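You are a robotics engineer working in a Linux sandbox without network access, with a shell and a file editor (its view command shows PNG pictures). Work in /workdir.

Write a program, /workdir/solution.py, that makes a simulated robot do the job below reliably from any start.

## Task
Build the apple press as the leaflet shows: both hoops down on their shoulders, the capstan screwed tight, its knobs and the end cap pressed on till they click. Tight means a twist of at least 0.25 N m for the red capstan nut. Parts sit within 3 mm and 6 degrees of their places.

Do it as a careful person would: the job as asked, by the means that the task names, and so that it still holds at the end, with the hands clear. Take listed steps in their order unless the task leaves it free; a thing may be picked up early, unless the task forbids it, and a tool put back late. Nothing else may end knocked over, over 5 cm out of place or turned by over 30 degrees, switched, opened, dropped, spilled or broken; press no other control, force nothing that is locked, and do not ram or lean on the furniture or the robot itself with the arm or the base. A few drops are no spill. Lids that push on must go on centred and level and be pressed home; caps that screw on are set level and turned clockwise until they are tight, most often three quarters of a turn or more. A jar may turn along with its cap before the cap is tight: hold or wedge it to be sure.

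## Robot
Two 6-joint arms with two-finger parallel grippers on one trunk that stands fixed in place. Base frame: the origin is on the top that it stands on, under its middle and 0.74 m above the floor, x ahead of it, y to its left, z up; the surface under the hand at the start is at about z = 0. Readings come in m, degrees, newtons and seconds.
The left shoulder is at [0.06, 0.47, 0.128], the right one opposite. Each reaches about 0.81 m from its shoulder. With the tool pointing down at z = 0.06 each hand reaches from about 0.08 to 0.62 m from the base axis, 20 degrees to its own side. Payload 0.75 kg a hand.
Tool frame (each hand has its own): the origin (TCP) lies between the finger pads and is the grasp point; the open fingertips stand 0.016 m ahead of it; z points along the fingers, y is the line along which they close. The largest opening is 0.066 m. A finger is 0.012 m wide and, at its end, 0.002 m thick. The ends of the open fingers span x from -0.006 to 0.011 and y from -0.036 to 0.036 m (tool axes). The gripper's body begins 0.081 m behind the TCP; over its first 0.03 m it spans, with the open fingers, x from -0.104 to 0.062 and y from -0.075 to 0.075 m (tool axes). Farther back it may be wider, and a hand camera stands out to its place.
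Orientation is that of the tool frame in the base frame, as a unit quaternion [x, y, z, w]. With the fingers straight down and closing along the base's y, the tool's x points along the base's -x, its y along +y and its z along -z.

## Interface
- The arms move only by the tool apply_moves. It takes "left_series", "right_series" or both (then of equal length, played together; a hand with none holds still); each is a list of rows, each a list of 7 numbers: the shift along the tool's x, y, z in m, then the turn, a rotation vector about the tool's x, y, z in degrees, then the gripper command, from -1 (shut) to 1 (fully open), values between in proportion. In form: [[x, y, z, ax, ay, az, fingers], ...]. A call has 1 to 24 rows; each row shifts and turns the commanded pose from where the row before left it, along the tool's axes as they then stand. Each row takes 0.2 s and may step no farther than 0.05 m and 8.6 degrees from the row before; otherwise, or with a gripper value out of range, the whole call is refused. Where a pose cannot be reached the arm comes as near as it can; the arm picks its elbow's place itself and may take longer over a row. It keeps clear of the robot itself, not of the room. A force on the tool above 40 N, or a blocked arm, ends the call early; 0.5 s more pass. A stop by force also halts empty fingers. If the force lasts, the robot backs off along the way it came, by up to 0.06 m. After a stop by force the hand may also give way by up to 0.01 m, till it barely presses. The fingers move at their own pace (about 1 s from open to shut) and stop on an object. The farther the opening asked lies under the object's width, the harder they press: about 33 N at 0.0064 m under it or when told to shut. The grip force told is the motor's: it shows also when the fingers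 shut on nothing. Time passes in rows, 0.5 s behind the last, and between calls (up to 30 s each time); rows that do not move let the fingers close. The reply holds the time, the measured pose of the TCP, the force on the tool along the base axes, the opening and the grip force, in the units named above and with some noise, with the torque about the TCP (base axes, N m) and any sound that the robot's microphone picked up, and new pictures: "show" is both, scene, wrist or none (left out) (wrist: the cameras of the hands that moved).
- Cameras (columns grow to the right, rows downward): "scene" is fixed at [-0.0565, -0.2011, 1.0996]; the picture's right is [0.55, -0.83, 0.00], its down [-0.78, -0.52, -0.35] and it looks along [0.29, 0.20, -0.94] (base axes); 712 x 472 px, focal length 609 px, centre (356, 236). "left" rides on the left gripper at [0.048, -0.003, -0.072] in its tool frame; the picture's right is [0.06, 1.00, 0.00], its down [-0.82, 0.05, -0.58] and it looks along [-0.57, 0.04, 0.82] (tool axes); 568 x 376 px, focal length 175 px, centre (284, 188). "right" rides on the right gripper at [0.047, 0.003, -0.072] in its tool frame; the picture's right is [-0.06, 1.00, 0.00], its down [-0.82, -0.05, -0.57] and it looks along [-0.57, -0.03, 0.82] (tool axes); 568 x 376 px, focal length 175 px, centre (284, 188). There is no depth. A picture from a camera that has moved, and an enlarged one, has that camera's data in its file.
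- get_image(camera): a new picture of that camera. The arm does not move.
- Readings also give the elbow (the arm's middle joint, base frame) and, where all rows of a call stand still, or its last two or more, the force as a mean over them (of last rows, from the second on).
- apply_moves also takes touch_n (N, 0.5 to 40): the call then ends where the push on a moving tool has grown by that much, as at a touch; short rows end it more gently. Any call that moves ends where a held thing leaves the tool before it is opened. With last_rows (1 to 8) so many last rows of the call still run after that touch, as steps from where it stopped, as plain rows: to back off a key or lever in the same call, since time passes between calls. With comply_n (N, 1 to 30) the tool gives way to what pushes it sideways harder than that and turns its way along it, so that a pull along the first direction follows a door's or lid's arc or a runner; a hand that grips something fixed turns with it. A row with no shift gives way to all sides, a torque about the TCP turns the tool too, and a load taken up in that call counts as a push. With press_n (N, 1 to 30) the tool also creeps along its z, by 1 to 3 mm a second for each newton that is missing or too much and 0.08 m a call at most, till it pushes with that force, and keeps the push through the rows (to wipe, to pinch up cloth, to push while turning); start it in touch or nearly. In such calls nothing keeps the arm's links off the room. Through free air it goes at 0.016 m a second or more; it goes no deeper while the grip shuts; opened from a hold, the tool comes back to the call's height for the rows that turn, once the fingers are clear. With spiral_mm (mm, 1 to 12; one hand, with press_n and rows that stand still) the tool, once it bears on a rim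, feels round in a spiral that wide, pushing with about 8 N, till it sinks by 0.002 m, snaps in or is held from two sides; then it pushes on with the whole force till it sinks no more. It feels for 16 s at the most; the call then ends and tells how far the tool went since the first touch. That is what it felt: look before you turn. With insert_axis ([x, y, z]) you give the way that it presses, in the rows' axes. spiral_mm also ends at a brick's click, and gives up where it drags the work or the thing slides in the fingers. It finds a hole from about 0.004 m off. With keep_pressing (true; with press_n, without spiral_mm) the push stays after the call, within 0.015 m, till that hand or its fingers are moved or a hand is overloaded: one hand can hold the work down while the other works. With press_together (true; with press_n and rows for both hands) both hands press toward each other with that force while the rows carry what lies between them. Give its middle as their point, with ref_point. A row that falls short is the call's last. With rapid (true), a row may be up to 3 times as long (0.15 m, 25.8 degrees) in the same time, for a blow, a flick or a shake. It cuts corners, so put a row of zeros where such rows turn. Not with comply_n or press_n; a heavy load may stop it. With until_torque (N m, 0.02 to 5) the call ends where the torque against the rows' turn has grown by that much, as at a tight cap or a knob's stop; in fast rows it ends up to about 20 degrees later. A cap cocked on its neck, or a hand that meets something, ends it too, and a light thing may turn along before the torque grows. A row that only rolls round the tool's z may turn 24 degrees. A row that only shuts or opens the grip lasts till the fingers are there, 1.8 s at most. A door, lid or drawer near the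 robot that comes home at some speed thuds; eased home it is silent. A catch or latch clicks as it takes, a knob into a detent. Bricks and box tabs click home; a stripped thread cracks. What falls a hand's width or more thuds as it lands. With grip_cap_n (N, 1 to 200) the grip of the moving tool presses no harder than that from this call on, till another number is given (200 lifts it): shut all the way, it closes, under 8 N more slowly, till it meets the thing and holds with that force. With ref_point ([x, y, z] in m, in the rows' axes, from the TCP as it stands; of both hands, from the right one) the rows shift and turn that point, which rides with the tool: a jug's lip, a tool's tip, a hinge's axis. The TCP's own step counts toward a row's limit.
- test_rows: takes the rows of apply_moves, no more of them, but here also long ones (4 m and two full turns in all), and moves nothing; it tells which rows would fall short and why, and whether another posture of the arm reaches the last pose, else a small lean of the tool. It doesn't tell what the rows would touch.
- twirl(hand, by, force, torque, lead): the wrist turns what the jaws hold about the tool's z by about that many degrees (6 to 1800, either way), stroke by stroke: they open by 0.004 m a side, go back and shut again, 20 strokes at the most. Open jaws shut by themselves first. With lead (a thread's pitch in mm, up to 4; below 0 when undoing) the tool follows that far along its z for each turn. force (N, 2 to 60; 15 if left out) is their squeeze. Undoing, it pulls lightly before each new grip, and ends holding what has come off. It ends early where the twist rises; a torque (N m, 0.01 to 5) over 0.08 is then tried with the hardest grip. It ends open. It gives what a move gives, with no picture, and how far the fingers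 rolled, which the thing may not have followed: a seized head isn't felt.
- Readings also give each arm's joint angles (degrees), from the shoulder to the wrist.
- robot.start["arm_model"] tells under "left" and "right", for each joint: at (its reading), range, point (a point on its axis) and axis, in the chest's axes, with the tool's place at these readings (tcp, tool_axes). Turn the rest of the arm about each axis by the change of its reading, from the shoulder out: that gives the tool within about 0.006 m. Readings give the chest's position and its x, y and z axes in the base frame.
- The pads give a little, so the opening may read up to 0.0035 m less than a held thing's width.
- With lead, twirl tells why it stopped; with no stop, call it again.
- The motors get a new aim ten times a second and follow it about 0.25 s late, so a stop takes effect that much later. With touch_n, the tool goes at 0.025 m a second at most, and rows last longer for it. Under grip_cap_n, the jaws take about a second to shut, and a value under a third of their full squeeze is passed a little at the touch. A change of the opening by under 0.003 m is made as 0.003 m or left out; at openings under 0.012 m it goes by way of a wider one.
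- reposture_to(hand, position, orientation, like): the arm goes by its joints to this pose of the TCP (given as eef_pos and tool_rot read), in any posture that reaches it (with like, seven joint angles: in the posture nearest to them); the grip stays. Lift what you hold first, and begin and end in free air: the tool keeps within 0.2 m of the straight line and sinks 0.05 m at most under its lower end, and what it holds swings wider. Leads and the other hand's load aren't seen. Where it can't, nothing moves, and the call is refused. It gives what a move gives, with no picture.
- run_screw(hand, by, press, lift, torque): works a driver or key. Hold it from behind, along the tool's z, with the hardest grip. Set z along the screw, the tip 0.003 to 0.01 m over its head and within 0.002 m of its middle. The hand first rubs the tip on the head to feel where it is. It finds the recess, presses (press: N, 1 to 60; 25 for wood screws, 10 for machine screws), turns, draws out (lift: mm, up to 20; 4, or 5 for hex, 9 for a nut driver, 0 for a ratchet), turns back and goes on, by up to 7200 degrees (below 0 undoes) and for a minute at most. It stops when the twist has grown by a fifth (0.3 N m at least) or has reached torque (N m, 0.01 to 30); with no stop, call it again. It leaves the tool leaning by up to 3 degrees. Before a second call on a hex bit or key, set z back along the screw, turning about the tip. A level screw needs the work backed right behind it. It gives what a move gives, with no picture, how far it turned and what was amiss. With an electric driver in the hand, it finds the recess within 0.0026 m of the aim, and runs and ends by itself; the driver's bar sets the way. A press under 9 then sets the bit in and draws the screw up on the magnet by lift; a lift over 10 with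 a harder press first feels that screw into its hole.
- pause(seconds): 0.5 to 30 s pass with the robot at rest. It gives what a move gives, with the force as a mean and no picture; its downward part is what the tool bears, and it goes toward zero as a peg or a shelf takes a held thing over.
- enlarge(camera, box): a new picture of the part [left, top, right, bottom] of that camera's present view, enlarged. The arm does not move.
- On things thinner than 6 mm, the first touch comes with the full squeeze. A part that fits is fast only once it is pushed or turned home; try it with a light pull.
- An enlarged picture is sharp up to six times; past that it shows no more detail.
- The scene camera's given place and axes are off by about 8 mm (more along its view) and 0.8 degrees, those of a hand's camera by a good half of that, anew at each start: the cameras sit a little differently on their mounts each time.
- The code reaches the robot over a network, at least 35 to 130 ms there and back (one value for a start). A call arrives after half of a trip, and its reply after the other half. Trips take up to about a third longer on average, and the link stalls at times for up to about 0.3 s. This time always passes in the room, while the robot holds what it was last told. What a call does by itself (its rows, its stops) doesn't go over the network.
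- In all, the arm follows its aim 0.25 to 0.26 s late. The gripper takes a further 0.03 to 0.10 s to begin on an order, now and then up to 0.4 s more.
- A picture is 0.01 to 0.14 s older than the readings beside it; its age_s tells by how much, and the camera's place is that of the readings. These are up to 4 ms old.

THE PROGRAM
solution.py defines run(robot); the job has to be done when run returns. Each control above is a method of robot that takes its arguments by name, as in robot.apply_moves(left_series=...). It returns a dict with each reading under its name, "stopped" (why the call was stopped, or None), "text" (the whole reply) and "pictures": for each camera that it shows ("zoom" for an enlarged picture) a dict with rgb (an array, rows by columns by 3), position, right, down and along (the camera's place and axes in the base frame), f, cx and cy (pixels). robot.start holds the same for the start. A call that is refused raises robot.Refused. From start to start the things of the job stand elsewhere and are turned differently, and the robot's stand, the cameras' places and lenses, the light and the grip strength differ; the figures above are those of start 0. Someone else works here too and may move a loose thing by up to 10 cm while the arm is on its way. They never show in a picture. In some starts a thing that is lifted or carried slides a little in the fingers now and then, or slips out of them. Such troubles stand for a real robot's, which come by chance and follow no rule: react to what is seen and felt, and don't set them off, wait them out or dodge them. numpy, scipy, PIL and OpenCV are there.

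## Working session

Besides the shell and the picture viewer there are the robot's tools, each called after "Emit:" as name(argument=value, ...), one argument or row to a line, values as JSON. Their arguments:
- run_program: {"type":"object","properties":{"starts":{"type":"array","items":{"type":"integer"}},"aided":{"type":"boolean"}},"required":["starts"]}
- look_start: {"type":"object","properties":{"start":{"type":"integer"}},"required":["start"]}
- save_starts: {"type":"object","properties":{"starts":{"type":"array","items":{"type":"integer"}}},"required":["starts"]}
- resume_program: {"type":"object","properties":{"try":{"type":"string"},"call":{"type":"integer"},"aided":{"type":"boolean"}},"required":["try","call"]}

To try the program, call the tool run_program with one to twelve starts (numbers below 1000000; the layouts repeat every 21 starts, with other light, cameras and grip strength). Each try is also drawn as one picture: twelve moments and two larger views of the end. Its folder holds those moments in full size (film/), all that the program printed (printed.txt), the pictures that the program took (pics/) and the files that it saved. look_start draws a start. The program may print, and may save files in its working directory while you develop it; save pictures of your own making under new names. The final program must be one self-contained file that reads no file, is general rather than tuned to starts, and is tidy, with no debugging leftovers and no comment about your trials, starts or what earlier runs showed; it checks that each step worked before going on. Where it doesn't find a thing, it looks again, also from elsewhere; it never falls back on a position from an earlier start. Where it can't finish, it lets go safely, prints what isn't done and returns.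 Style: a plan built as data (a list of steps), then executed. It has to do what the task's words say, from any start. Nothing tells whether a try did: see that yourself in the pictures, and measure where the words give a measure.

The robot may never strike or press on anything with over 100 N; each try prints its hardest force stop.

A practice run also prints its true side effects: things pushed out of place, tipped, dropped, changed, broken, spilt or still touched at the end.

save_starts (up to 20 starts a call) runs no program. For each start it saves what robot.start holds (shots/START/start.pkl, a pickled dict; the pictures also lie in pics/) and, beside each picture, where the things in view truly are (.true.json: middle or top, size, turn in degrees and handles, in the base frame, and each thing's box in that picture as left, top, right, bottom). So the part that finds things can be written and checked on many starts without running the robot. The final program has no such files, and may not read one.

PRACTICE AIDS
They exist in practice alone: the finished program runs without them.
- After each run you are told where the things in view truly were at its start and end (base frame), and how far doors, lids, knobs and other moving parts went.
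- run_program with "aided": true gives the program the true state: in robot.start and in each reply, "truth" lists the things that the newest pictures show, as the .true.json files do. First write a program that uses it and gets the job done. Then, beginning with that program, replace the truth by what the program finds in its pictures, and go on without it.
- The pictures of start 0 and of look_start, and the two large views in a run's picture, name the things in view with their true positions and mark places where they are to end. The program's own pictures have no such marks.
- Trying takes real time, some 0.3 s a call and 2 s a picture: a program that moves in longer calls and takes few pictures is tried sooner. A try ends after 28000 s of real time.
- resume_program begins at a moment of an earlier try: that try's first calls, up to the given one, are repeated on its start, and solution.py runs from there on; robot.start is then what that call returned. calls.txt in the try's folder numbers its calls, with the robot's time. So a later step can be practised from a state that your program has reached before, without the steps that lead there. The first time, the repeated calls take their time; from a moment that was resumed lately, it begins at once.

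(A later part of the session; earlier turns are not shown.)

```bash
cd /workdir; ls; wc -l src/*; cat build.py; cat src/75_screw.py
```

```text
build.py
cal.py
cal_cap.py
cal_fing.py
cal_pan.py
cal_parts.py
data
dev.py
ed.py
kin_err.py
lint.py
mont.py
o1.txt
o2.txt
off.py
old
pan_cal.pkl
pics
plot.py
prep.py
runs
shots
solution.py
src
st_ex.py
st_gauge.py
st_ins.py
st_light.py
st_near.py
st_off.py
st_sight.py
st_spin.py
start0
t1.py
t10.py
t11.py
t12.py
t13.py
t14.py
t15.py
t2.py
t3.py
t4.py
t5.py
t6.py
t7.py
t8.py
t9.py
t_find.py
t_rev.py
t_ways.py
x
    86 src/00_head.py
    77 src/10_mesh.py
   198 src/20_fit.py
   184 src/25_parts.py
   239 src/30_arm.py
   210 src/40_find.py
   107 src/50_space.py
   225 src/55_ways.py
   343 src/60_cell.py
   241 src/70_hands.py
   101 src/72_push.py
    92 src/75_screw.py
   128 src/80_plan.py
  2231 total
import sys,glob,base64
# python3 build.py [NN] [extra.py ...] [state.pkl] : src modules (+ extras) -> solution.py
A=sys.argv[1:]; upto=[a for a in A if a.isdigit()]
mods=[f for f in sorted(glob.glob('/workdir/src/[0-9]*.py')) if not upto or int(f.split('/')[-1][:2])<=int(upto[0])]
s=''.join(open(f).read() for f in mods+[a for a in A if a.endswith('.py')])
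for a in A:
    if a.endswith('.pkl'): s+='\nSTATE=%r\n'%base64.b64encode(open(a,'rb').read())
open('/workdir/solution.py','w').write(s); compile(s,'solution.py','exec')


# ---------------------------------------------------------------- the capstan

STROKE = np.arange(0, 331, 7.5) * DEG
PITCH, HUB, NUT_TIGHT = 0.00175, 0.031, 0.137
HUB_GRASPS = grasps((0, 0, 13), HUB / MM, (0, 180, -20, 20, 160, 200), np.arange(-40, 41, 10) * DEG)


def round_spindle(cell, tool, angle, sink=0.0):
    """The tool's pose after a clockwise turn with the nut."""
    return about(cell.pan.pose[:3, 3], flat(0, 0, -angle, -sink - PITCH * angle / (2 * np.pi))) @ tool


def span(cell, arm, tool):
    """How far an arm can turn the nut from this pose."""
    poses = np.array([round_spindle(cell, tool, angle) for angle in STROKE])
    joints = arm.joints_for(poses)
    easy = (strain(arm, poses) < 4) & (joints[:, 2] > 33 * DEG) & (joints[:, 4] < 115 * DEG)
    return STROKE[max(np.append(easy, False).argmin() - 1, 0)]


def measure_nut(cell, nut, seen):
    """Takes over how the nut is turned and, in part, how high it stands."""
    if seen.rating < SHOWN:
        raise Trouble('the capstan does not show on the spindle')
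    height = max(nut.pose[2, 3] + 0.35 * (seen.pose[2, 3] - nut.pose[2, 3]), NUT_TIGHT)
    nut.pose = cell.pan.pose @ flat(0, 0, yaw_of(inv(cell.pan.pose) @ seen.pose), height)


def grip_hub(cell, nut):
    """Takes the nut's hub with the hand that gets the longest stroke; at the end, close behind the nut's arms."""
    holds = list(itertools.product(cell.arms, HUB_GRASPS))
    for _ in range(4):
        planned, late = nut.pose, nut.pose[2, 3] < NUT_TIGHT + 0.001
        options = [(arm, planned @ grasp.pose) for arm, grasp in holds]
        costs = [6 + 0.7 * grasp.penalty - span(cell, arm, planned @ grasp.pose) + late * grasp.pose[0, 1] * -grasp.pose[1, 1] for arm, grasp in holds]
        arm, pose = station(cell, options, costs, HUB + APPROACH)
        seen = cell.examine(arm, nut, SPINS)
        clear = seen.rating > SURE - 0.03
        measure_nut(cell, nut, seen if clear else see(cell, nut))
        turned = wrap(yaw_of(nut.pose @ inv(planned)), np.pi)
        if abs(turned) < 10 * DEG and np.linalg.norm(arm.miss(pose)) < 1.3 * HOVER:
            close_on(arm, nut, Grasp(inv(nut.pose) @ shift(*(nut.pose - planned)[:3, 3]) @ pose, HUB))
            return arm
    raise Trouble('no hand got a good hold on the capstan')


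def wind(cell, arm, nut):
    """Turns the gripped nut as far as the arm goes, gently where it is nearly down; tells whether it is tight."""
    start = arm.tool()
    whole = span(cell, arm, start)
    free = np.clip((nut.pose[2, 3] - NUT_TIGHT - 0.0012) / PITCH * 2 * np.pi, 0, whole)
    angles = np.r_[np.arange(0, free, 7.5 * DEG), np.arange(free, whole + 1e-6, 3.5 * DEG)][1:]
    poses = [round_spindle(cell, start, angle, min(0.003, 0.008 * angle)) for angle in angles]
    tight = bool(poses and arm.follow(arm.joints_for(np.array(poses)), free=False, until_torque=0.35)) and tighten(cell, arm)
    if tight:
        arm.lean(PAD, np.zeros(3), rows=2)
    nut.pose = round_spindle(cell, nut.pose, (0.1 - yaw_of(arm.tool() @ inv(start))) % (2 * np.pi) - 0.1)
    return tight


def tighten(cell, arm):
    """Turns on in small steps till the twist stays well over what is asked; tells whether it got there.

    Where the nut sticks, the hand eases off and tries again, since the whole press would turn under more twist.
    """
    start, angle, twists = arm.tool(), 0.0, [0.0]
    while min(twists[-6:]) < 0.58 and sum(twist > 1.25 for twist in twists) < 5:
        angle += (1.5 if twists[-1] < 1.25 else -3) * DEG
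        joints = arm.joints_for(round_spindle(cell, start, angle, 0.002))
        if len(twists) > 100 or not arm.allows(joints) or joints[2] < 28 * DEG or arm.follow([joints] * 3, free=False):
            return False
        twists.append(arm.torque[2])
    return True


def screw_down(cell, nut):
    """Screws the nut down stroke by stroke, and tightens it."""
    seen = see(cell, nut)
    if seen.rating < SHOWN:
        cell.built.remove(nut)
    measure_nut(cell, nut, seen)
    for _ in range(45):
        arm = grip_hub(cell, nut)
        tight = wind(cell, arm, nut)
        let_go(arm, APPROACH)
        if tight:
            measure_nut(cell, nut, see(cell, nut))
            if nut.pose[2, 3] < NUT_TIGHT + 0.004:
                return
    raise Trouble('the capstan did not get tight on the washer')
```

```bash
cd /workdir; ls runs | tail
```

```text
040_start24
040_start26
040_start28
040_start29
040_start30
040_start31
040_start33
040_start35
040_start37
040_start38
```

```bash
cd /workdir; cat src/00_head.py src/30_arm.py src/60_cell.py
```

```text
"""Builds the apple press of the leaflet with two arms.

Every part is found by fitting its model to the pictures. The hand's camera then steers each
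grasp and each insertion, because the arms' own readings are some degrees off.
"""
import contextlib
import copy
import functools
import itertools
from collections.abc import Callable
from dataclasses import dataclass, field, replace

import cv2
import numpy as np
from numpy.linalg import inv
from scipy.ndimage import minimum_filter1d
from scipy.optimize import least_squares
from scipy.spatial import cKDTree
from scipy.spatial.transform import Rotation

cv2.setNumThreads(1)

MM = 0.001
DEG = np.pi / 180
X, Y, Z = np.eye(3)


# ---------------------------------------------------------------- poses (4 x 4 matrices)

def unit(v):
    return v / np.maximum(np.linalg.norm(v, axis=-1, keepdims=True), 1e-12)


def frame(rotation=None, position=(0, 0, 0)):
    pose = np.eye(4)
    if rotation is not None:
        pose[:3, :3] = rotation
    pose[:3, 3] = position
    return pose


def shift(x=0.0, y=0.0, z=0.0):
    return frame(None, (x, y, z))


def turn(vector):
    return frame(cv2.Rodrigues(np.array(vector, float))[0])


def twist(six):
    """The pose that shifts by the first three numbers and turns by the last three."""
    return frame(turn(six[3:])[:3, :3], six[:3])


def rotvec(pose):
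    return Rotation.from_matrix(pose[:3, :3]).as_rotvec()


def six_of(pose):
    return np.r_[pose[:3, 3], rotvec(pose)]


def carry(pose, points):
    return np.asarray(points) @ pose[:3, :3].T + pose[:3, 3]


def yaw_of(pose):
    return np.arctan2(pose[1, 0], pose[0, 0])


def wrap(angle, period=2 * np.pi):
    return (angle + period / 2) % period - period / 2


def flat(x, y, yaw=0.0, z=0.0):
    return shift(x, y, z) @ turn(yaw * Z)


def about(point, move):
    return shift(*point) @ move @ shift(*-np.asarray(point))


def turn_onto(a, b):
    """The smallest turn that takes direction a to direction b."""
    axis = np.cross(a, b)
    return turn(unit(axis) * np.arctan2(np.linalg.norm(axis), np.dot(a, b)))


# ---------------------------------------------------------------- arms

WIDEST = 0.066
UPPER_ARM, FOREARM, HAND = np.array([0.06, 0, 0.3]), 0.3, 0.2
LOWEST = np.radians([-168, -98, 19, -160, 12, -168])
HIGHEST = np.radians([168, 66, 170, 160, 121, 168])
STIFFNESS = np.array([90, 250, 260, 50, 100, 35])     # N m to a radian
USUAL, PARKED = np.radians([0, 15, 75, 0, 80, 0]), np.radians([-25, -22, 101, 0, 101, 0])


class Trouble(Exception):
    """A step didn't work out; it may be tried again."""


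def misreading(joints, errors):
    """How far the joints truly stand from their readings."""
    return errors[:6] + errors[15:21] * np.sin(joints) + errors[21:] * np.cos(joints)


class Lag:
    """How far each joint stays behind its aim: by its weight, by friction, and by a rest that holds only nearby."""

    def __init__(self):
        self.sizes = np.radians([[0, 0.22, 0], [-0.92, 0.58, 0], [-0.35, 0.5, 0], [0.58, 0.19, 0], [-0.26, 0.19, 0], [0, 0.33, 0]])
        self.doubts = np.array([np.diag(np.maximum(0.3 * row, 0.1 * DEG) ** 2) for row in np.abs(self.sizes)])

    @staticmethod
    def terms(joints, ways):
        weight, rubbing = np.ones(6), np.ones(6)
        weight[1] = (np.sin(joints[1] + 0.2) + np.sin(joints[1] + joints[2])) / 1.17
        weight[3] = np.sin(joints[3]) * np.sin(joints[4]) * np.sin(joints[1] + joints[2])
        rubbing[1] = 0.1 + 0.9 * abs(weight[1])
        return np.c_[weight, ways * rubbing, np.ones(6)]

    def at(self, joints, ways):
        return (self.terms(joints, ways) * self.sizes).sum(1)

    def forget(self, moved):
        kept = np.exp(-moved / (30 * DEG))
        self.sizes[:, 2] *= kept
        self.doubts *= np.outer([1, 1, kept], [1, 1, kept])
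        self.doubts[:, 2, 2] += (1.03 - kept ** 2) * (0.15 * DEG) ** 2

    def learn(self, joints, ways, behind, chosen):
        errors = behind - self.at(joints, ways)
        noise = np.array([0.11, 0.11, 0.11, 0.11, 0.11, 0.15]) * DEG + np.array([0, 0.5, 1, 0, 0.5, 0]) * 0.03 * DEG / np.sin(joints[2] / 2 - 0.1) ** 1.5
        for k in np.flatnonzero(chosen & (np.abs(errors) < 1.2 * DEG)):
            terms = self.terms(joints, ways)[k]
            gain = self.doubts[k] @ terms / (terms @ self.doubts[k] @ terms + noise[k] ** 2)
            self.sizes[k] += gain * errors[k]
            self.doubts[k] -= np.outer(gain, terms @ self.doubts[k])


class Arm:
    """One arm. Joints are those that it reads; poses are true ones, as far as errors is known."""

    def __init__(self, robot, side):
        self.robot, self.side = robot, side
        self.sign = 1 if side == 'right' else -1
        self.shoulder = np.array([0.06, -0.47 * self.sign, 0.128])
        self.errors = np.zeros(27)      # joint offsets, the camera's place on the hand, the base's shift, the joints' waves
        self.nudge = np.eye(4)          # what the last look found to be left of the error
        self.sighted = None             # the joints at that look
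        self.load = None                # the thing that it holds, with its pose in the tool's frame
        self.lag, self.adrift = Lag(), True     # adrift: the motors' aim is only roughly known
        self.fingers = WIDEST
        self.failures = []              # the tool's poses at which the present step went wrong
        self.clicks = 0                 # how many were heard while it moved
        self.read(robot.start)
        self.aim = self.joints
        first = Picture(robot.start['pictures'][side])
        self.lens, self.gain, self.mount = first, gain_for(first), inv(self.nominal(self.joints)) @ first.told

    @property
    def parked(self):
        return np.abs(self.joints - PARKED).max() < 4 * DEG

    def links(self, joints):
        """The elbow, the wrist and the tool's pose for each row of joint angles."""
        q = np.atleast_2d(joints) * [self.sign, 1, 1, self.sign, 1, self.sign]
        fore = Rotation.from_euler('ZY', np.c_[q[:, 0], q[:, 1] + q[:, 2]])
        elbow = self.shoulder + Rotation.from_euler('ZY', q[:, :2]).apply(UPPER_ARM)
        wrist = elbow + fore.apply(FOREARM * Z)
        tool = np.tile(np.eye(4), (len(q), 1, 1))
        tool[:, :3, :3] = (fore * Rotation.from_euler('ZYZ', q[:, 3:])).as_matrix()
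        tool[:, :3, 3] = wrist + HAND * tool[:, :3, 2]
        return elbow, wrist, tool

    def nominal(self, joints):
        tools = self.links(joints)[2]
        return tools if np.ndim(joints) > 1 else tools[0]

    def solve(self, poses):
        """The joint angles for nominal poses; NaN where the arm is too short."""
        reach = poses[..., :3, 3] - HAND * poses[..., :3, 2] - self.shoulder
        upper, bend = np.linalg.norm(UPPER_ARM), np.arctan2(UPPER_ARM[0], UPPER_ARM[2])
        cosine = ((reach ** 2).sum(-1) - upper ** 2 - FOREARM ** 2) / (2 * upper * FOREARM)
        elbow = np.arccos(np.clip(cosine, -1, 1))
        swing = np.arctan2(reach[..., 1], reach[..., 0])
        lift = (np.arctan2(np.hypot(reach[..., 0], reach[..., 1]), reach[..., 2]) - bend
                - np.arctan2(FOREARM * np.sin(elbow), upper + FOREARM * np.cos(elbow)))
        fore = Rotation.from_euler('ZY', np.stack([swing, lift + elbow + bend], -1)).as_matrix()
        m = np.swapaxes(fore, -1, -2) @ poses[..., :3, :3]
        q = np.stack([swing, lift, elbow + bend, np.arctan2(m[..., 1, 2], m[..., 0, 2]),
                      np.arccos(np.clip(m[..., 2, 2], -1, 1)), np.arctan2(m[..., 2, 1], -m[..., 2, 0])], -1)
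        return np.where(cosine[..., None] < 1, q * [self.sign, 1, 1, self.sign, 1, self.sign], np.nan)

    def tool(self, joints=None, errors=None):
        joints, errors = self.joints if joints is None else joints, self.errors if errors is None else errors
        return self.nudge @ shift(*errors[12:15]) @ self.nominal(joints + misreading(joints, errors))

    def camera(self, joints=None, errors=None):
        errors = self.errors if errors is None else errors
        return self.tool(joints, errors) @ twist(errors[6:12]) @ self.mount

    def joints_for(self, poses):
        true = self.solve(inv(self.nudge @ shift(*self.errors[12:15])) @ poses)
        return true - misreading(true - misreading(true, self.errors), self.errors)

    @staticmethod
    def allows(joints, spare=0.0):
        """Whether the joints lie in their ranges with this much to spare."""
        return ((joints > LOWEST + spare) & (joints < HIGHEST - spare)).all(-1)

    def read(self, reply):
        """Takes in a reply. The joints read coarsely, so the finer reading of the tool's position refines them."""
        self.reply = reply
        self.clicks += any(sound in reply['text'].partition('heard')[2] for sound in ('snap', 'click'))
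        joints = np.radians(np.delete(reply[self.side + '_joint angles'], 2))
        places = self.nominal(joints + 1e-5 * np.eye(7, 6))[:, :3, 3]
        slopes = (places[:6] - places[6]) / 1e-5
        off = reply[self.side + '_eef_pos'] - places[6]
        self.joints = joints + slopes @ np.linalg.solve(slopes.T @ slopes + 0.01 * np.eye(3), off)
        self.opening = reply[self.side + '_opening']
        self.force = np.array(reply.get(self.side + '_mean force', reply[self.side + '_ft_force']))
        self.torque = np.array(reply[self.side + '_ft_torque'])

    def slopes(self, point):
        """How a point of the tool's frame shifts, and how the tool turns, with each joint."""
        poses = self.tool(self.joints + 1e-5 * np.eye(7, 6)) @ shift(*point)
        return np.array([np.r_[(pose - poses[6])[:3, 3], rotvec(pose @ inv(poses[6]))] for pose in poses[:6]]).T / 1e-5

    def rows(self, aims):
        """The rows that take the motors' aim through these joint angles."""
        poses, rows = self.nominal(np.vstack([self.aim, aims])), []
        for a, b in zip(poses, poses[1:]):
            step = six_of(inv(a) @ b)
            count = int(max(np.linalg.norm(step[:3]) / 0.049, np.linalg.norm(step[3:]) / (8.5 * DEG))) + 1
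            for k in range(count):
                part = six_of(inv(twist(step * k / count)) @ twist(step * (k + 1) / count))
                rows.append([*np.round(np.r_[part[:3], part[3:] / DEG], 9).tolist(), 2 * self.fingers / WIDEST - 1])
        return rows

    def send(self, aims, **options):
        """Takes the motors' aim through these joint angles; returns why it stopped, if it did."""
        rows = self.rows(aims)
        for first in range(0, len(rows), 24):
            self.read(self.robot.apply_moves(**{self.side + '_series': rows[first:first + 24]}, **options))
            stopped = self.reply['stopped']
            if stopped or 'out of reach' in self.reply['text']:
                self.aim, self.adrift = self.joints + self.lag.at(self.joints, 0), True
                if not stopped:
                    raise Trouble('a place is out of reach')
                if self.load and 'left the tool' in stopped:
                    lost, self.load = self.load, None
                    raise Trouble(f'the {lost.kind.name} slipped out of the fingers')
                return stopped
        self.aim = aims[-1]
        return None

    def anchor(self):
        """Gives the motors a known aim again: where the arm stands or, if it is stretched, a little nearer."""
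        self.lag.forget(np.pi)
        pose = self.nominal(self.joints + self.lag.at(self.joints, 0))
        aims = self.solve(np.array([shift(*nearer * unit(self.shoulder - pose[:3, 3])) @ pose for nearer in np.arange(0, 6 * MM, MM)]))
        aim = np.clip(aims[np.argmax(aims[:, 2] > LOWEST[2])], LOWEST - 3 * DEG, HIGHEST + 3 * DEG)
        pose = self.nominal(aim)
        try:
            self.read(self.robot.reposture_to(hand=self.side, position=pose[:3, 3].tolist(), like=np.insert(aim / DEG, 2, 0).tolist(),
                                              orientation=Rotation.from_matrix(pose[:3, :3]).as_quat().tolist()))
        except self.robot.Refused:
            return
        self.aim, self.adrift = aim, bool(self.reply['stopped'])

    def follow(self, path, free=True, **options):
        """Moves through these joint angles, aiming ahead of each joint by its lag.

        In free air the aim then goes back to where friction holds the joints still, and the lag is learnt.
        """
        if free:
            if self.adrift:
                self.anchor()
            self.lag.forget(np.abs(path[-1] - self.joints).max())
        start, ways, runs, aims = self.joints, np.zeros(6), np.zeros(6), []
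        for before, joints in zip([start, *path], path):
            step = joints - before
            ways, runs = np.clip(ways + step / (0.04 * DEG), -1, 1), step + runs * (runs * step >= 0)
            aims.append(joints + self.lag.at(joints, ways))
        rest = [aims[-1], aims[-1], path[-1] + self.lag.at(path[-1], 0)] if free else []
        stopped = self.send(aims + rest, **options)
        if free and not stopped:
            direct = np.abs(runs - (path[-1] - start)) < 1e-6
            self.lag.learn(self.joints, ways, aims[-1] - self.joints, np.abs(runs) > np.where(direct, 0.08, 0.8) * DEG)
            self.adrift = np.linalg.norm(self.miss(self.tool(path[-1]))) > 0.004
        return stopped

    def move(self, pose, step=0.012, **options):
        """Takes the tool along a straight line; returns why it stopped, if it did."""
        start = self.tool()
        way = six_of(inv(start) @ pose)
        count = int(max(np.linalg.norm(way[:3]) / step, np.linalg.norm(way[3:]) / (4 * DEG))) + 1
        path = self.joints_for(np.array([start @ twist(way * (k + 1) / count) for k in range(count)]))
        if not self.allows(path, -4 * DEG).all() or np.abs(np.diff([self.joints, *path], axis=0)).max() > 25 * DEG:
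            raise Trouble('a place is out of reach')
        return self.follow(path, **options)

    def inch(self, point, offset):
        """Shifts a point of the tool's frame a little sideways by the two joints that do it best."""
        slopes = self.slopes(point)[:2]
        pair = max(([0, 3], [0, 4], [3, 4]), key=lambda pair: abs(np.linalg.det(slopes[:, pair])))
        step = np.zeros(6)
        step[pair] = np.linalg.solve(slopes[:, pair], offset[:2])
        self.follow([self.joints + step * (np.abs(step) * np.linalg.norm(slopes, axis=0) > 0.25 * MM)])

    def lean(self, point, force, torque=(0, 0, 0), rows=4):
        """Aims the motors so that a point of the tool's frame pushes and twists that hard where it now stands."""
        offset = np.r_[force, torque] @ self.slopes(point) / STIFFNESS
        aim = self.joints + offset + self.lag.at(self.joints, np.clip(offset / (0.5 * DEG), -1, 1))
        return self.send([*np.linspace(self.aim, aim, rows + 1)[1:], aim, aim])

    def miss(self, pose, point=PAD):
        """How far a point of the tool's frame is from where this pose would have it."""
        return carry(pose, point) - carry(self.tool(), point)

    def grip(self, opening):
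        self.fingers = float(np.clip(opening, 0, WIDEST))
< truncated lines 325-403 >
...rm, None)

    # pictures

    def overhead(self):
        """The scene camera's view, put together from enlarged pictures."""
        whole = self.robot.get_image(camera='scene')['pictures']['scene']['rgb']
        high, wide = whole.shape[0] // 4, whole.shape[1] // 4
        tiles, rows = [], []
        for top in range(0, 4 * high, high):
            rows.append([])
            for left in range(0, 4 * wide, wide):
                tiles.append(self.robot.enlarge(camera='scene', box=[left, top, left + wide, top + high])['pictures']['zoom'])
                ratios = (whole[top:top + high, left:left + wide] + 1.0) / (cv2.resize(tiles[-1]['rgb'], (wide, high)) + 1.0)
                rows[-1].append(np.minimum(tiles[-1]['rgb'] * np.median(ratios, axis=(0, 1)), 255).astype(np.uint8))
        picture = Picture(dict(tiles[0], rgb=np.vstack([np.hstack(row) for row in rows])), self.gain)
        picture.pose = picture.told @ self.askew
        return picture

    def shoot(self, arm, points=None, margin=8):
        """A picture of the hand's camera, enlarged to these points or else to the view ahead of the fingers."""
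        lens = arm.lens
        if points is None:
            middle, half = lens.size * [0.5, 0], lens.size * 0.36
        else:
            pixels = np.clip(lens.pixels(carry(inv(arm.camera()), points)), 0, lens.size)
            middle = (pixels.min(0) + pixels.max(0)) / 2
            half = lens.size / 2 * np.clip(((np.ptp(pixels, axis=0) + 2 * margin) / lens.size).max(), 1 / 6, 1)
        middle = np.clip(middle, half, lens.size - half)
        reply = self.robot.enlarge(camera=arm.side, box=np.r_[middle - half, middle + half].tolist())
        picture = Picture(reply['pictures']['zoom'], arm.gain)
        picture.pose, picture.doubt = arm.camera(), 0.003
        hand = inv(picture.pose) @ arm.tool()
        picture.covers = [(finger_mesh(arm.opening + 0.002 * bool(arm.load)), hand)]
        if arm.load:
            picture.covers.append((arm.load.kind.mesh, hand @ arm.load.pose))
        return picture

    def blockers(self, picture, middle, but=None):
        back = inv(picture.pose)
        return [(thing.kind.mesh, back @ thing.pose) for thing in self.things() if thing is not but
                and thing.kind is not STAND and np.linalg.norm(thing.middle - middle) < 0.12 + thing.kind.mesh.radius]

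    def sight(self, arm, picture, thing, slack=0.006, but=None):
        """Corrects the arm's pose and the thing's place by a picture of the hand's camera; gives the match's score.

        The upper parts of the press count as marks of the pan, of which they hide much.
        """
        tool, middle = arm.tool(), thing.middle
        marks = [thing] + [part for part in self.built if thing is self.pan and part is not but and part.kind in MARKS]
        targets = [(picture, mark.kind.mesh, picture.covers + self.blockers(picture, middle, mark)) for mark in marks]

        def moves(x):
            return tool @ twist(x[:6]) @ inv(tool), about(middle, flat(*x[6:]))

        def poses_of(x):
            nudge, move = moves(x)
            return [inv(nudge @ picture.pose) @ move @ mark.pose for mark in marks]

        score, best = 0.0, None
        since = 1 if arm.sighted is None else min(1, 0.2 + np.abs(arm.joints - arm.sighted).max() / (25 * DEG))
        for wide in (slack, 0.012, 0.025):
            if score < CLEAR:
                prior = [*since * NUDGE_SPREADS, wide / 2, wide / 2, 5 * wide if thing.kind.turns < 24 else 1e-4]
                found = fit(targets, poses_of, prior, narrowing(max(picture.span(wide, marks[-1].points), 6)))
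                if max(found.score, found.scores[0]) > max(score + 0.04, DOUBTFUL):
                    score, best = max(found.score, found.scores[0]), found
        if best:
            nudge, move = moves(best.x)
            arm.nudge, arm.sighted, picture.pose = nudge @ arm.nudge, arm.joints, nudge @ picture.pose
            self.displace(thing, move)
        return score

    def examine(self, arm, thing, guesses=()):
        """A built part as the hand's camera shows it: close to its pose or, if that fits clearly better, to a guess."""
        guesses = [np.eye(4), *guesses]
        picture = self.shoot(arm, np.vstack([self.pan.points, *(carry(thing.pose @ guess, thing.kind.mesh.points) for guess in guesses)]), 4)
        self.sight(arm, picture, self.pan, 0.004, thing)
        back, reaches = inv(picture.pose), narrowing(picture.span(0.006, thing.points))
        blockers, seen = picture.covers + self.blockers(picture, thing.middle, thing), []
        for guess in guesses:
            found = fit([(picture, thing.kind.mesh, blockers)], lambda x: [back @ thing.pose @ guess @ twist(x)], SEAT_SPREADS, reaches)
            seen.append(Thing(thing.kind, thing.pose @ guess @ twist(found.x), found.score))
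            seen[-1].rating *= min(1, tinted(picture, seen[-1], blockers) / 0.05)
        return max(seen, key=lambda option: option.rating + 0.06 * (option is seen[0]))

    def gauge(self, arm, picture, slacks=(1.0, 3.0)):
        """Measures how the part lies in the hand; a wider slack counts only if it fits clearly better. Gives the score."""
        load, (fingers, hand) = arm.load, picture.covers[0]
        middle = carry(arm.tool() @ load.pose, load.kind.mesh.middle)
        scale, found = picture.f / np.linalg.norm(middle - picture.pose[:3, 3]), None
        for slack in slacks:
            wider = fit([(picture, load.kind.mesh, [(fingers, hand)] + self.blockers(picture, middle))],
                        lambda x: [hand @ about(PAD, twist(x)) @ load.pose], slack * GRIP_SPREADS,
                        np.geomspace(max(slack * 0.005 * scale, 3), 3, 3))
            if found is None or wider.score > found.score + 0.09:
                found = wider
        if found.score > DOUBTFUL:
            load.pose = about(PAD, twist(found.x)) @ load.pose
            picture.covers[1] = load.kind.mesh, hand @ load.pose
        return found.score

    # the start

    def find_fixed(self, picture):
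        search = Search(picture, self.things())
        for kind, least in ((LEAFLET, 0.17), (PAN, DOUBTFUL), (RACK, DOUBTFUL)):
            if not any(thing.kind is kind for thing in self.things()):
                for thing in search.find([kind], least)[:1]:
                    if kind is PAN:
                        self.pan = thing
                    else:
                        self.fixed.append(thing)

    def find_fingers(self, arm):
        """Where the camera sits on the hand, as the fingertips show it."""
        targets = []
        for opening in (0.03, WIDEST):
            arm.grip(opening)
            arm.send([arm.aim] * 2)
            picture = self.shoot(arm, carry(arm.tool(), [[0, 0.04, 0.018], [0, -0.04, 0.018], [-0.01, 0, -0.01]]))
            targets.append((picture, finger_mesh(arm.opening, False), []))
        found = fit(targets, lambda x: [inv(twist(x) @ arm.mount)] * 2, ERROR_SPREADS[6:12], (60, 30, 12, 5))
        arm.errors[6:12] = found.x
        return found

    def view_pan(self, arm):
        """Looks at the pan from many postures; gives the joints, the pan's pose to the camera and its covariance."""
        views, middle = [], self.pan.pose[:3, 3]
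        toward, space = unit((middle - arm.shoulder) * [1, 1, 0]), Space(self.things(), floor=PARTS_TOP)
        for bearing, distance, height, spin in PAN_VIEWS:
            place = middle - distance * carry(turn(arm.sign * bearing * DEG * Z), toward) + height * Z
            pose = facing(middle + 0.04 * Z, place, arm.sign * spin * DEG)
            joints = arm.joints_for(pose)
            if arm.allows(joints, 3 * DEG) and space.gaps(arm, joints, WIDEST)[0] > 0.025:
                self.travel(arm, pose)
                picture = self.shoot(arm, self.pan.points, 22)
                seen = inv(turned_to(picture, self.pan)) @ self.pan.pose
                found = fit([(picture, PAN.mesh, picture.covers)], lambda x: [seen @ twist(x)], [0.01] * 3 + [0.05] * 3, (24, 12, 6, 3))
                if found.score > SURE:
                    views.append((arm.joints, seen @ twist(found.x), found.covariance + np.diag([0.2 * MM] * 3 + [0.08 * DEG] * 3) ** 2))
        return views

    def calibrate(self):
        """Finds the arms' errors and the pan's place together; tells whether the views agree."""
        mounts = [self.find_fingers(arm) for arm in self.arms]
        views = [self.view_pan(arm) for arm in self.arms]
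        self.park(self.arms[1])

        def residuals(x):
            back, parts = inv(self.pan.pose @ flat(*x[-3:])), []
            for arm, errors, mount, seen in zip(self.arms, x[:-3].reshape(2, -1), mounts, views):
                cameras = arm.camera(np.array([view[0] for view in seen]), errors)
                parts += [whitened(covariance, six_of(back @ camera @ pose)) for camera, (_, pose, covariance) in zip(cameras, seen)]
                parts += [whitened(mount.covariance, errors[6:12] - mount.x), errors / ERROR_SPREADS]
            return np.concatenate([*parts, x[-3:] / [0.02, 0.02, 0.1]])

        if min(map(len, views)) < 4:
            return False
        result = least_squares(residuals, np.r_[self.arms[0].errors, self.arms[1].errors, 0, 0, 0], loss='soft_l1', x_scale=0.01, max_nfev=40)
        if np.percentile(np.abs(result.fun), 90) > 4:
            return False
        self.pan.pose = self.pan.pose @ flat(*result.x[-3:])
        for arm, errors in zip(self.arms, result.x[:-3].reshape(2, -1)):
            arm.errors = errors
        return True

    def begin(self):
        """Clears the view, finds the pan and calibrates arms and cameras on it."""
        for arm in self.arms:
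            self.park(arm)
        for _ in range(3):
            self.pan, self.fixed = None, self.fixed[:1]
            self.find_fixed(self.overhead())
            if self.pan and self.calibrate():
                break
        else:
            raise Trouble('the pan was not found')
        picture = self.overhead()
        start = turned_to(picture, self.pan)
        found = fit([(picture, PAN.mesh, [])], lambda x: [inv(about(self.pan.middle, twist(x)) @ start) @ self.pan.pose],
                    [0.008] * 3 + [0.014] * 3, (16, 8, 4))
        picture.pose = about(self.pan.middle, twist(found.x)) @ start
        self.askew, self.fixed = inv(picture.told) @ picture.pose, self.fixed[:1]
        self.find_fixed(picture)
        self.review(picture)
        self.take_stock(picture)

    def follow_pan(self, picture):
        """Takes over the pan's place from the scene camera's picture, if it has been moved."""
        was, middle = self.pan.pose, self.pan.middle
        self.displace(self.pan, shift(*picture.on_plane(picture.pixels(carry(inv(turned_to(picture, self.pan)), middle)), middle[2]) - middle))
        middle = self.pan.middle
        found = fit([(picture, PAN.mesh, self.blockers(picture, middle, self.pan))],
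                    lambda x: [inv(picture.pose) @ about(middle, flat(*x)) @ self.pan.pose], [0.005, 0.005, 0.2], (40, 16, 8, 4))
        self.displace(self.pan, about(middle, flat(*found.x)))
        if found.score < DOUBTFUL or np.abs(self.pan.points - carry(was, PAN.mesh.points)).max() < 0.004:
            self.displace(self.pan, was @ inv(self.pan.pose))

    # the loose parts

    def review(self, picture, reach=np.inf):
        """Brings the loose things within reach of the camera up to date with a picture, and adds those that were missing."""
        def distance(thing):
            return np.linalg.norm(thing.middle - picture.pose[:3, 3])

        search, close = Search(picture, [thing for thing in self.things() if thing not in self.loose]), reach < np.inf
        for thing in sorted(self.loose, key=distance):
            share = search.shows(thing)
            if distance(thing) < reach and share > 0.5:
                seen = search.confirm(thing)
                if seen.rating > DOUBTFUL:
                    thing.pose, thing.rating = seen.pose, max(seen.rating, thing.rating) + 0.08 * close
                elif share > 0.8 and (close or search.shows(thing, 'bench') > 0.5):
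                    self.loose.remove(thing)
                    continue
                elif share > 0.8:
                    thing.rating = min(thing.rating, SURE)
            search.accept(thing)
        self.loose += search.find(self.missing())
        for kind in LOOSE:
            rivals = sorted((thing for thing in self.loose if thing.kind is kind), key=lambda thing: -thing.rating)
            used = [thing.kind for thing in self.built + [arm.load for arm in self.arms if arm.load]].count(kind)
            for thing in rivals[kind.count - used:]:
                self.loose.remove(thing)

    def look_at(self, point):
        """Turns the camera of the nearer free hand that can do it to a place; gives its arm, if there is one."""
        space = Space(self.things(), floor=PARTS_TOP)
        for arm in sorted(self.arms, key=lambda arm: np.linalg.norm(arm.shoulder - point)):
            toward = unit((point - arm.shoulder) * [1, 1, 0])
            for back, height in ((0.02, 0.19), (0.08, 0.19), (0.15, 0.2), (0.05, 0.25), (-0.05, 0.22), (0.22, 0.22)):
                pose = facing(point, point - back * toward + height * Z, 0) @ turn(0.15 * Y)
                if not arm.load and strain(arm, pose) < np.inf and space.gaps(arm, arm.joints_for(pose), WIDEST)[0] > 0.025:
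                    arm.fingers = WIDEST
                    self.travel(arm, pose)
                    return arm
        return None

    def inspect(self, point):
        arm = self.look_at(point)
        if arm:
            self.review(self.shoot(arm), 0.4)

    def survey(self):
        """Finds the pan and the loose parts anew from above; gives the picture."""
        for arm in self.arms:
            self.park(arm)
        picture = self.overhead()
        self.follow_pan(picture)
        self.review(picture)
        return picture

    def take_stock(self, picture):
        """Lets the hands look for the parts that were hidden or unclear in this picture from above."""
        spots = np.array([(x, y, 0) for x in np.arange(0.04, 0.6, 0.17) for y in np.arange(-0.42, 0.45, 0.21)])
        for thing in [thing for thing in self.loose if thing.rating <= SURE]:
            if thing in self.loose and thing.rating <= SURE:
                self.inspect(thing.middle * [1, 1, 0])
        racks = [thing.pose[:3, 3] for thing in self.fixed if thing.kind is RACK and STAVE in self.missing(0)]
        bench = cv2.blur(cv2.dilate(tints(picture.shrunk(0.1))['bench'].astype(np.float32), disc(4)), (25, 25))
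        pixels = picture.project(spots)
        clear = picture.sample(bench, 0.1 * pixels[None])[0] * picture.inside(pixels, 100)
        for point in racks + list(spots[np.argsort(clear - 0.3 * (spots[:, 1] > 0) + 0.3 * spots[:, 0])]):
            if self.missing(0):
                self.inspect(point)
```

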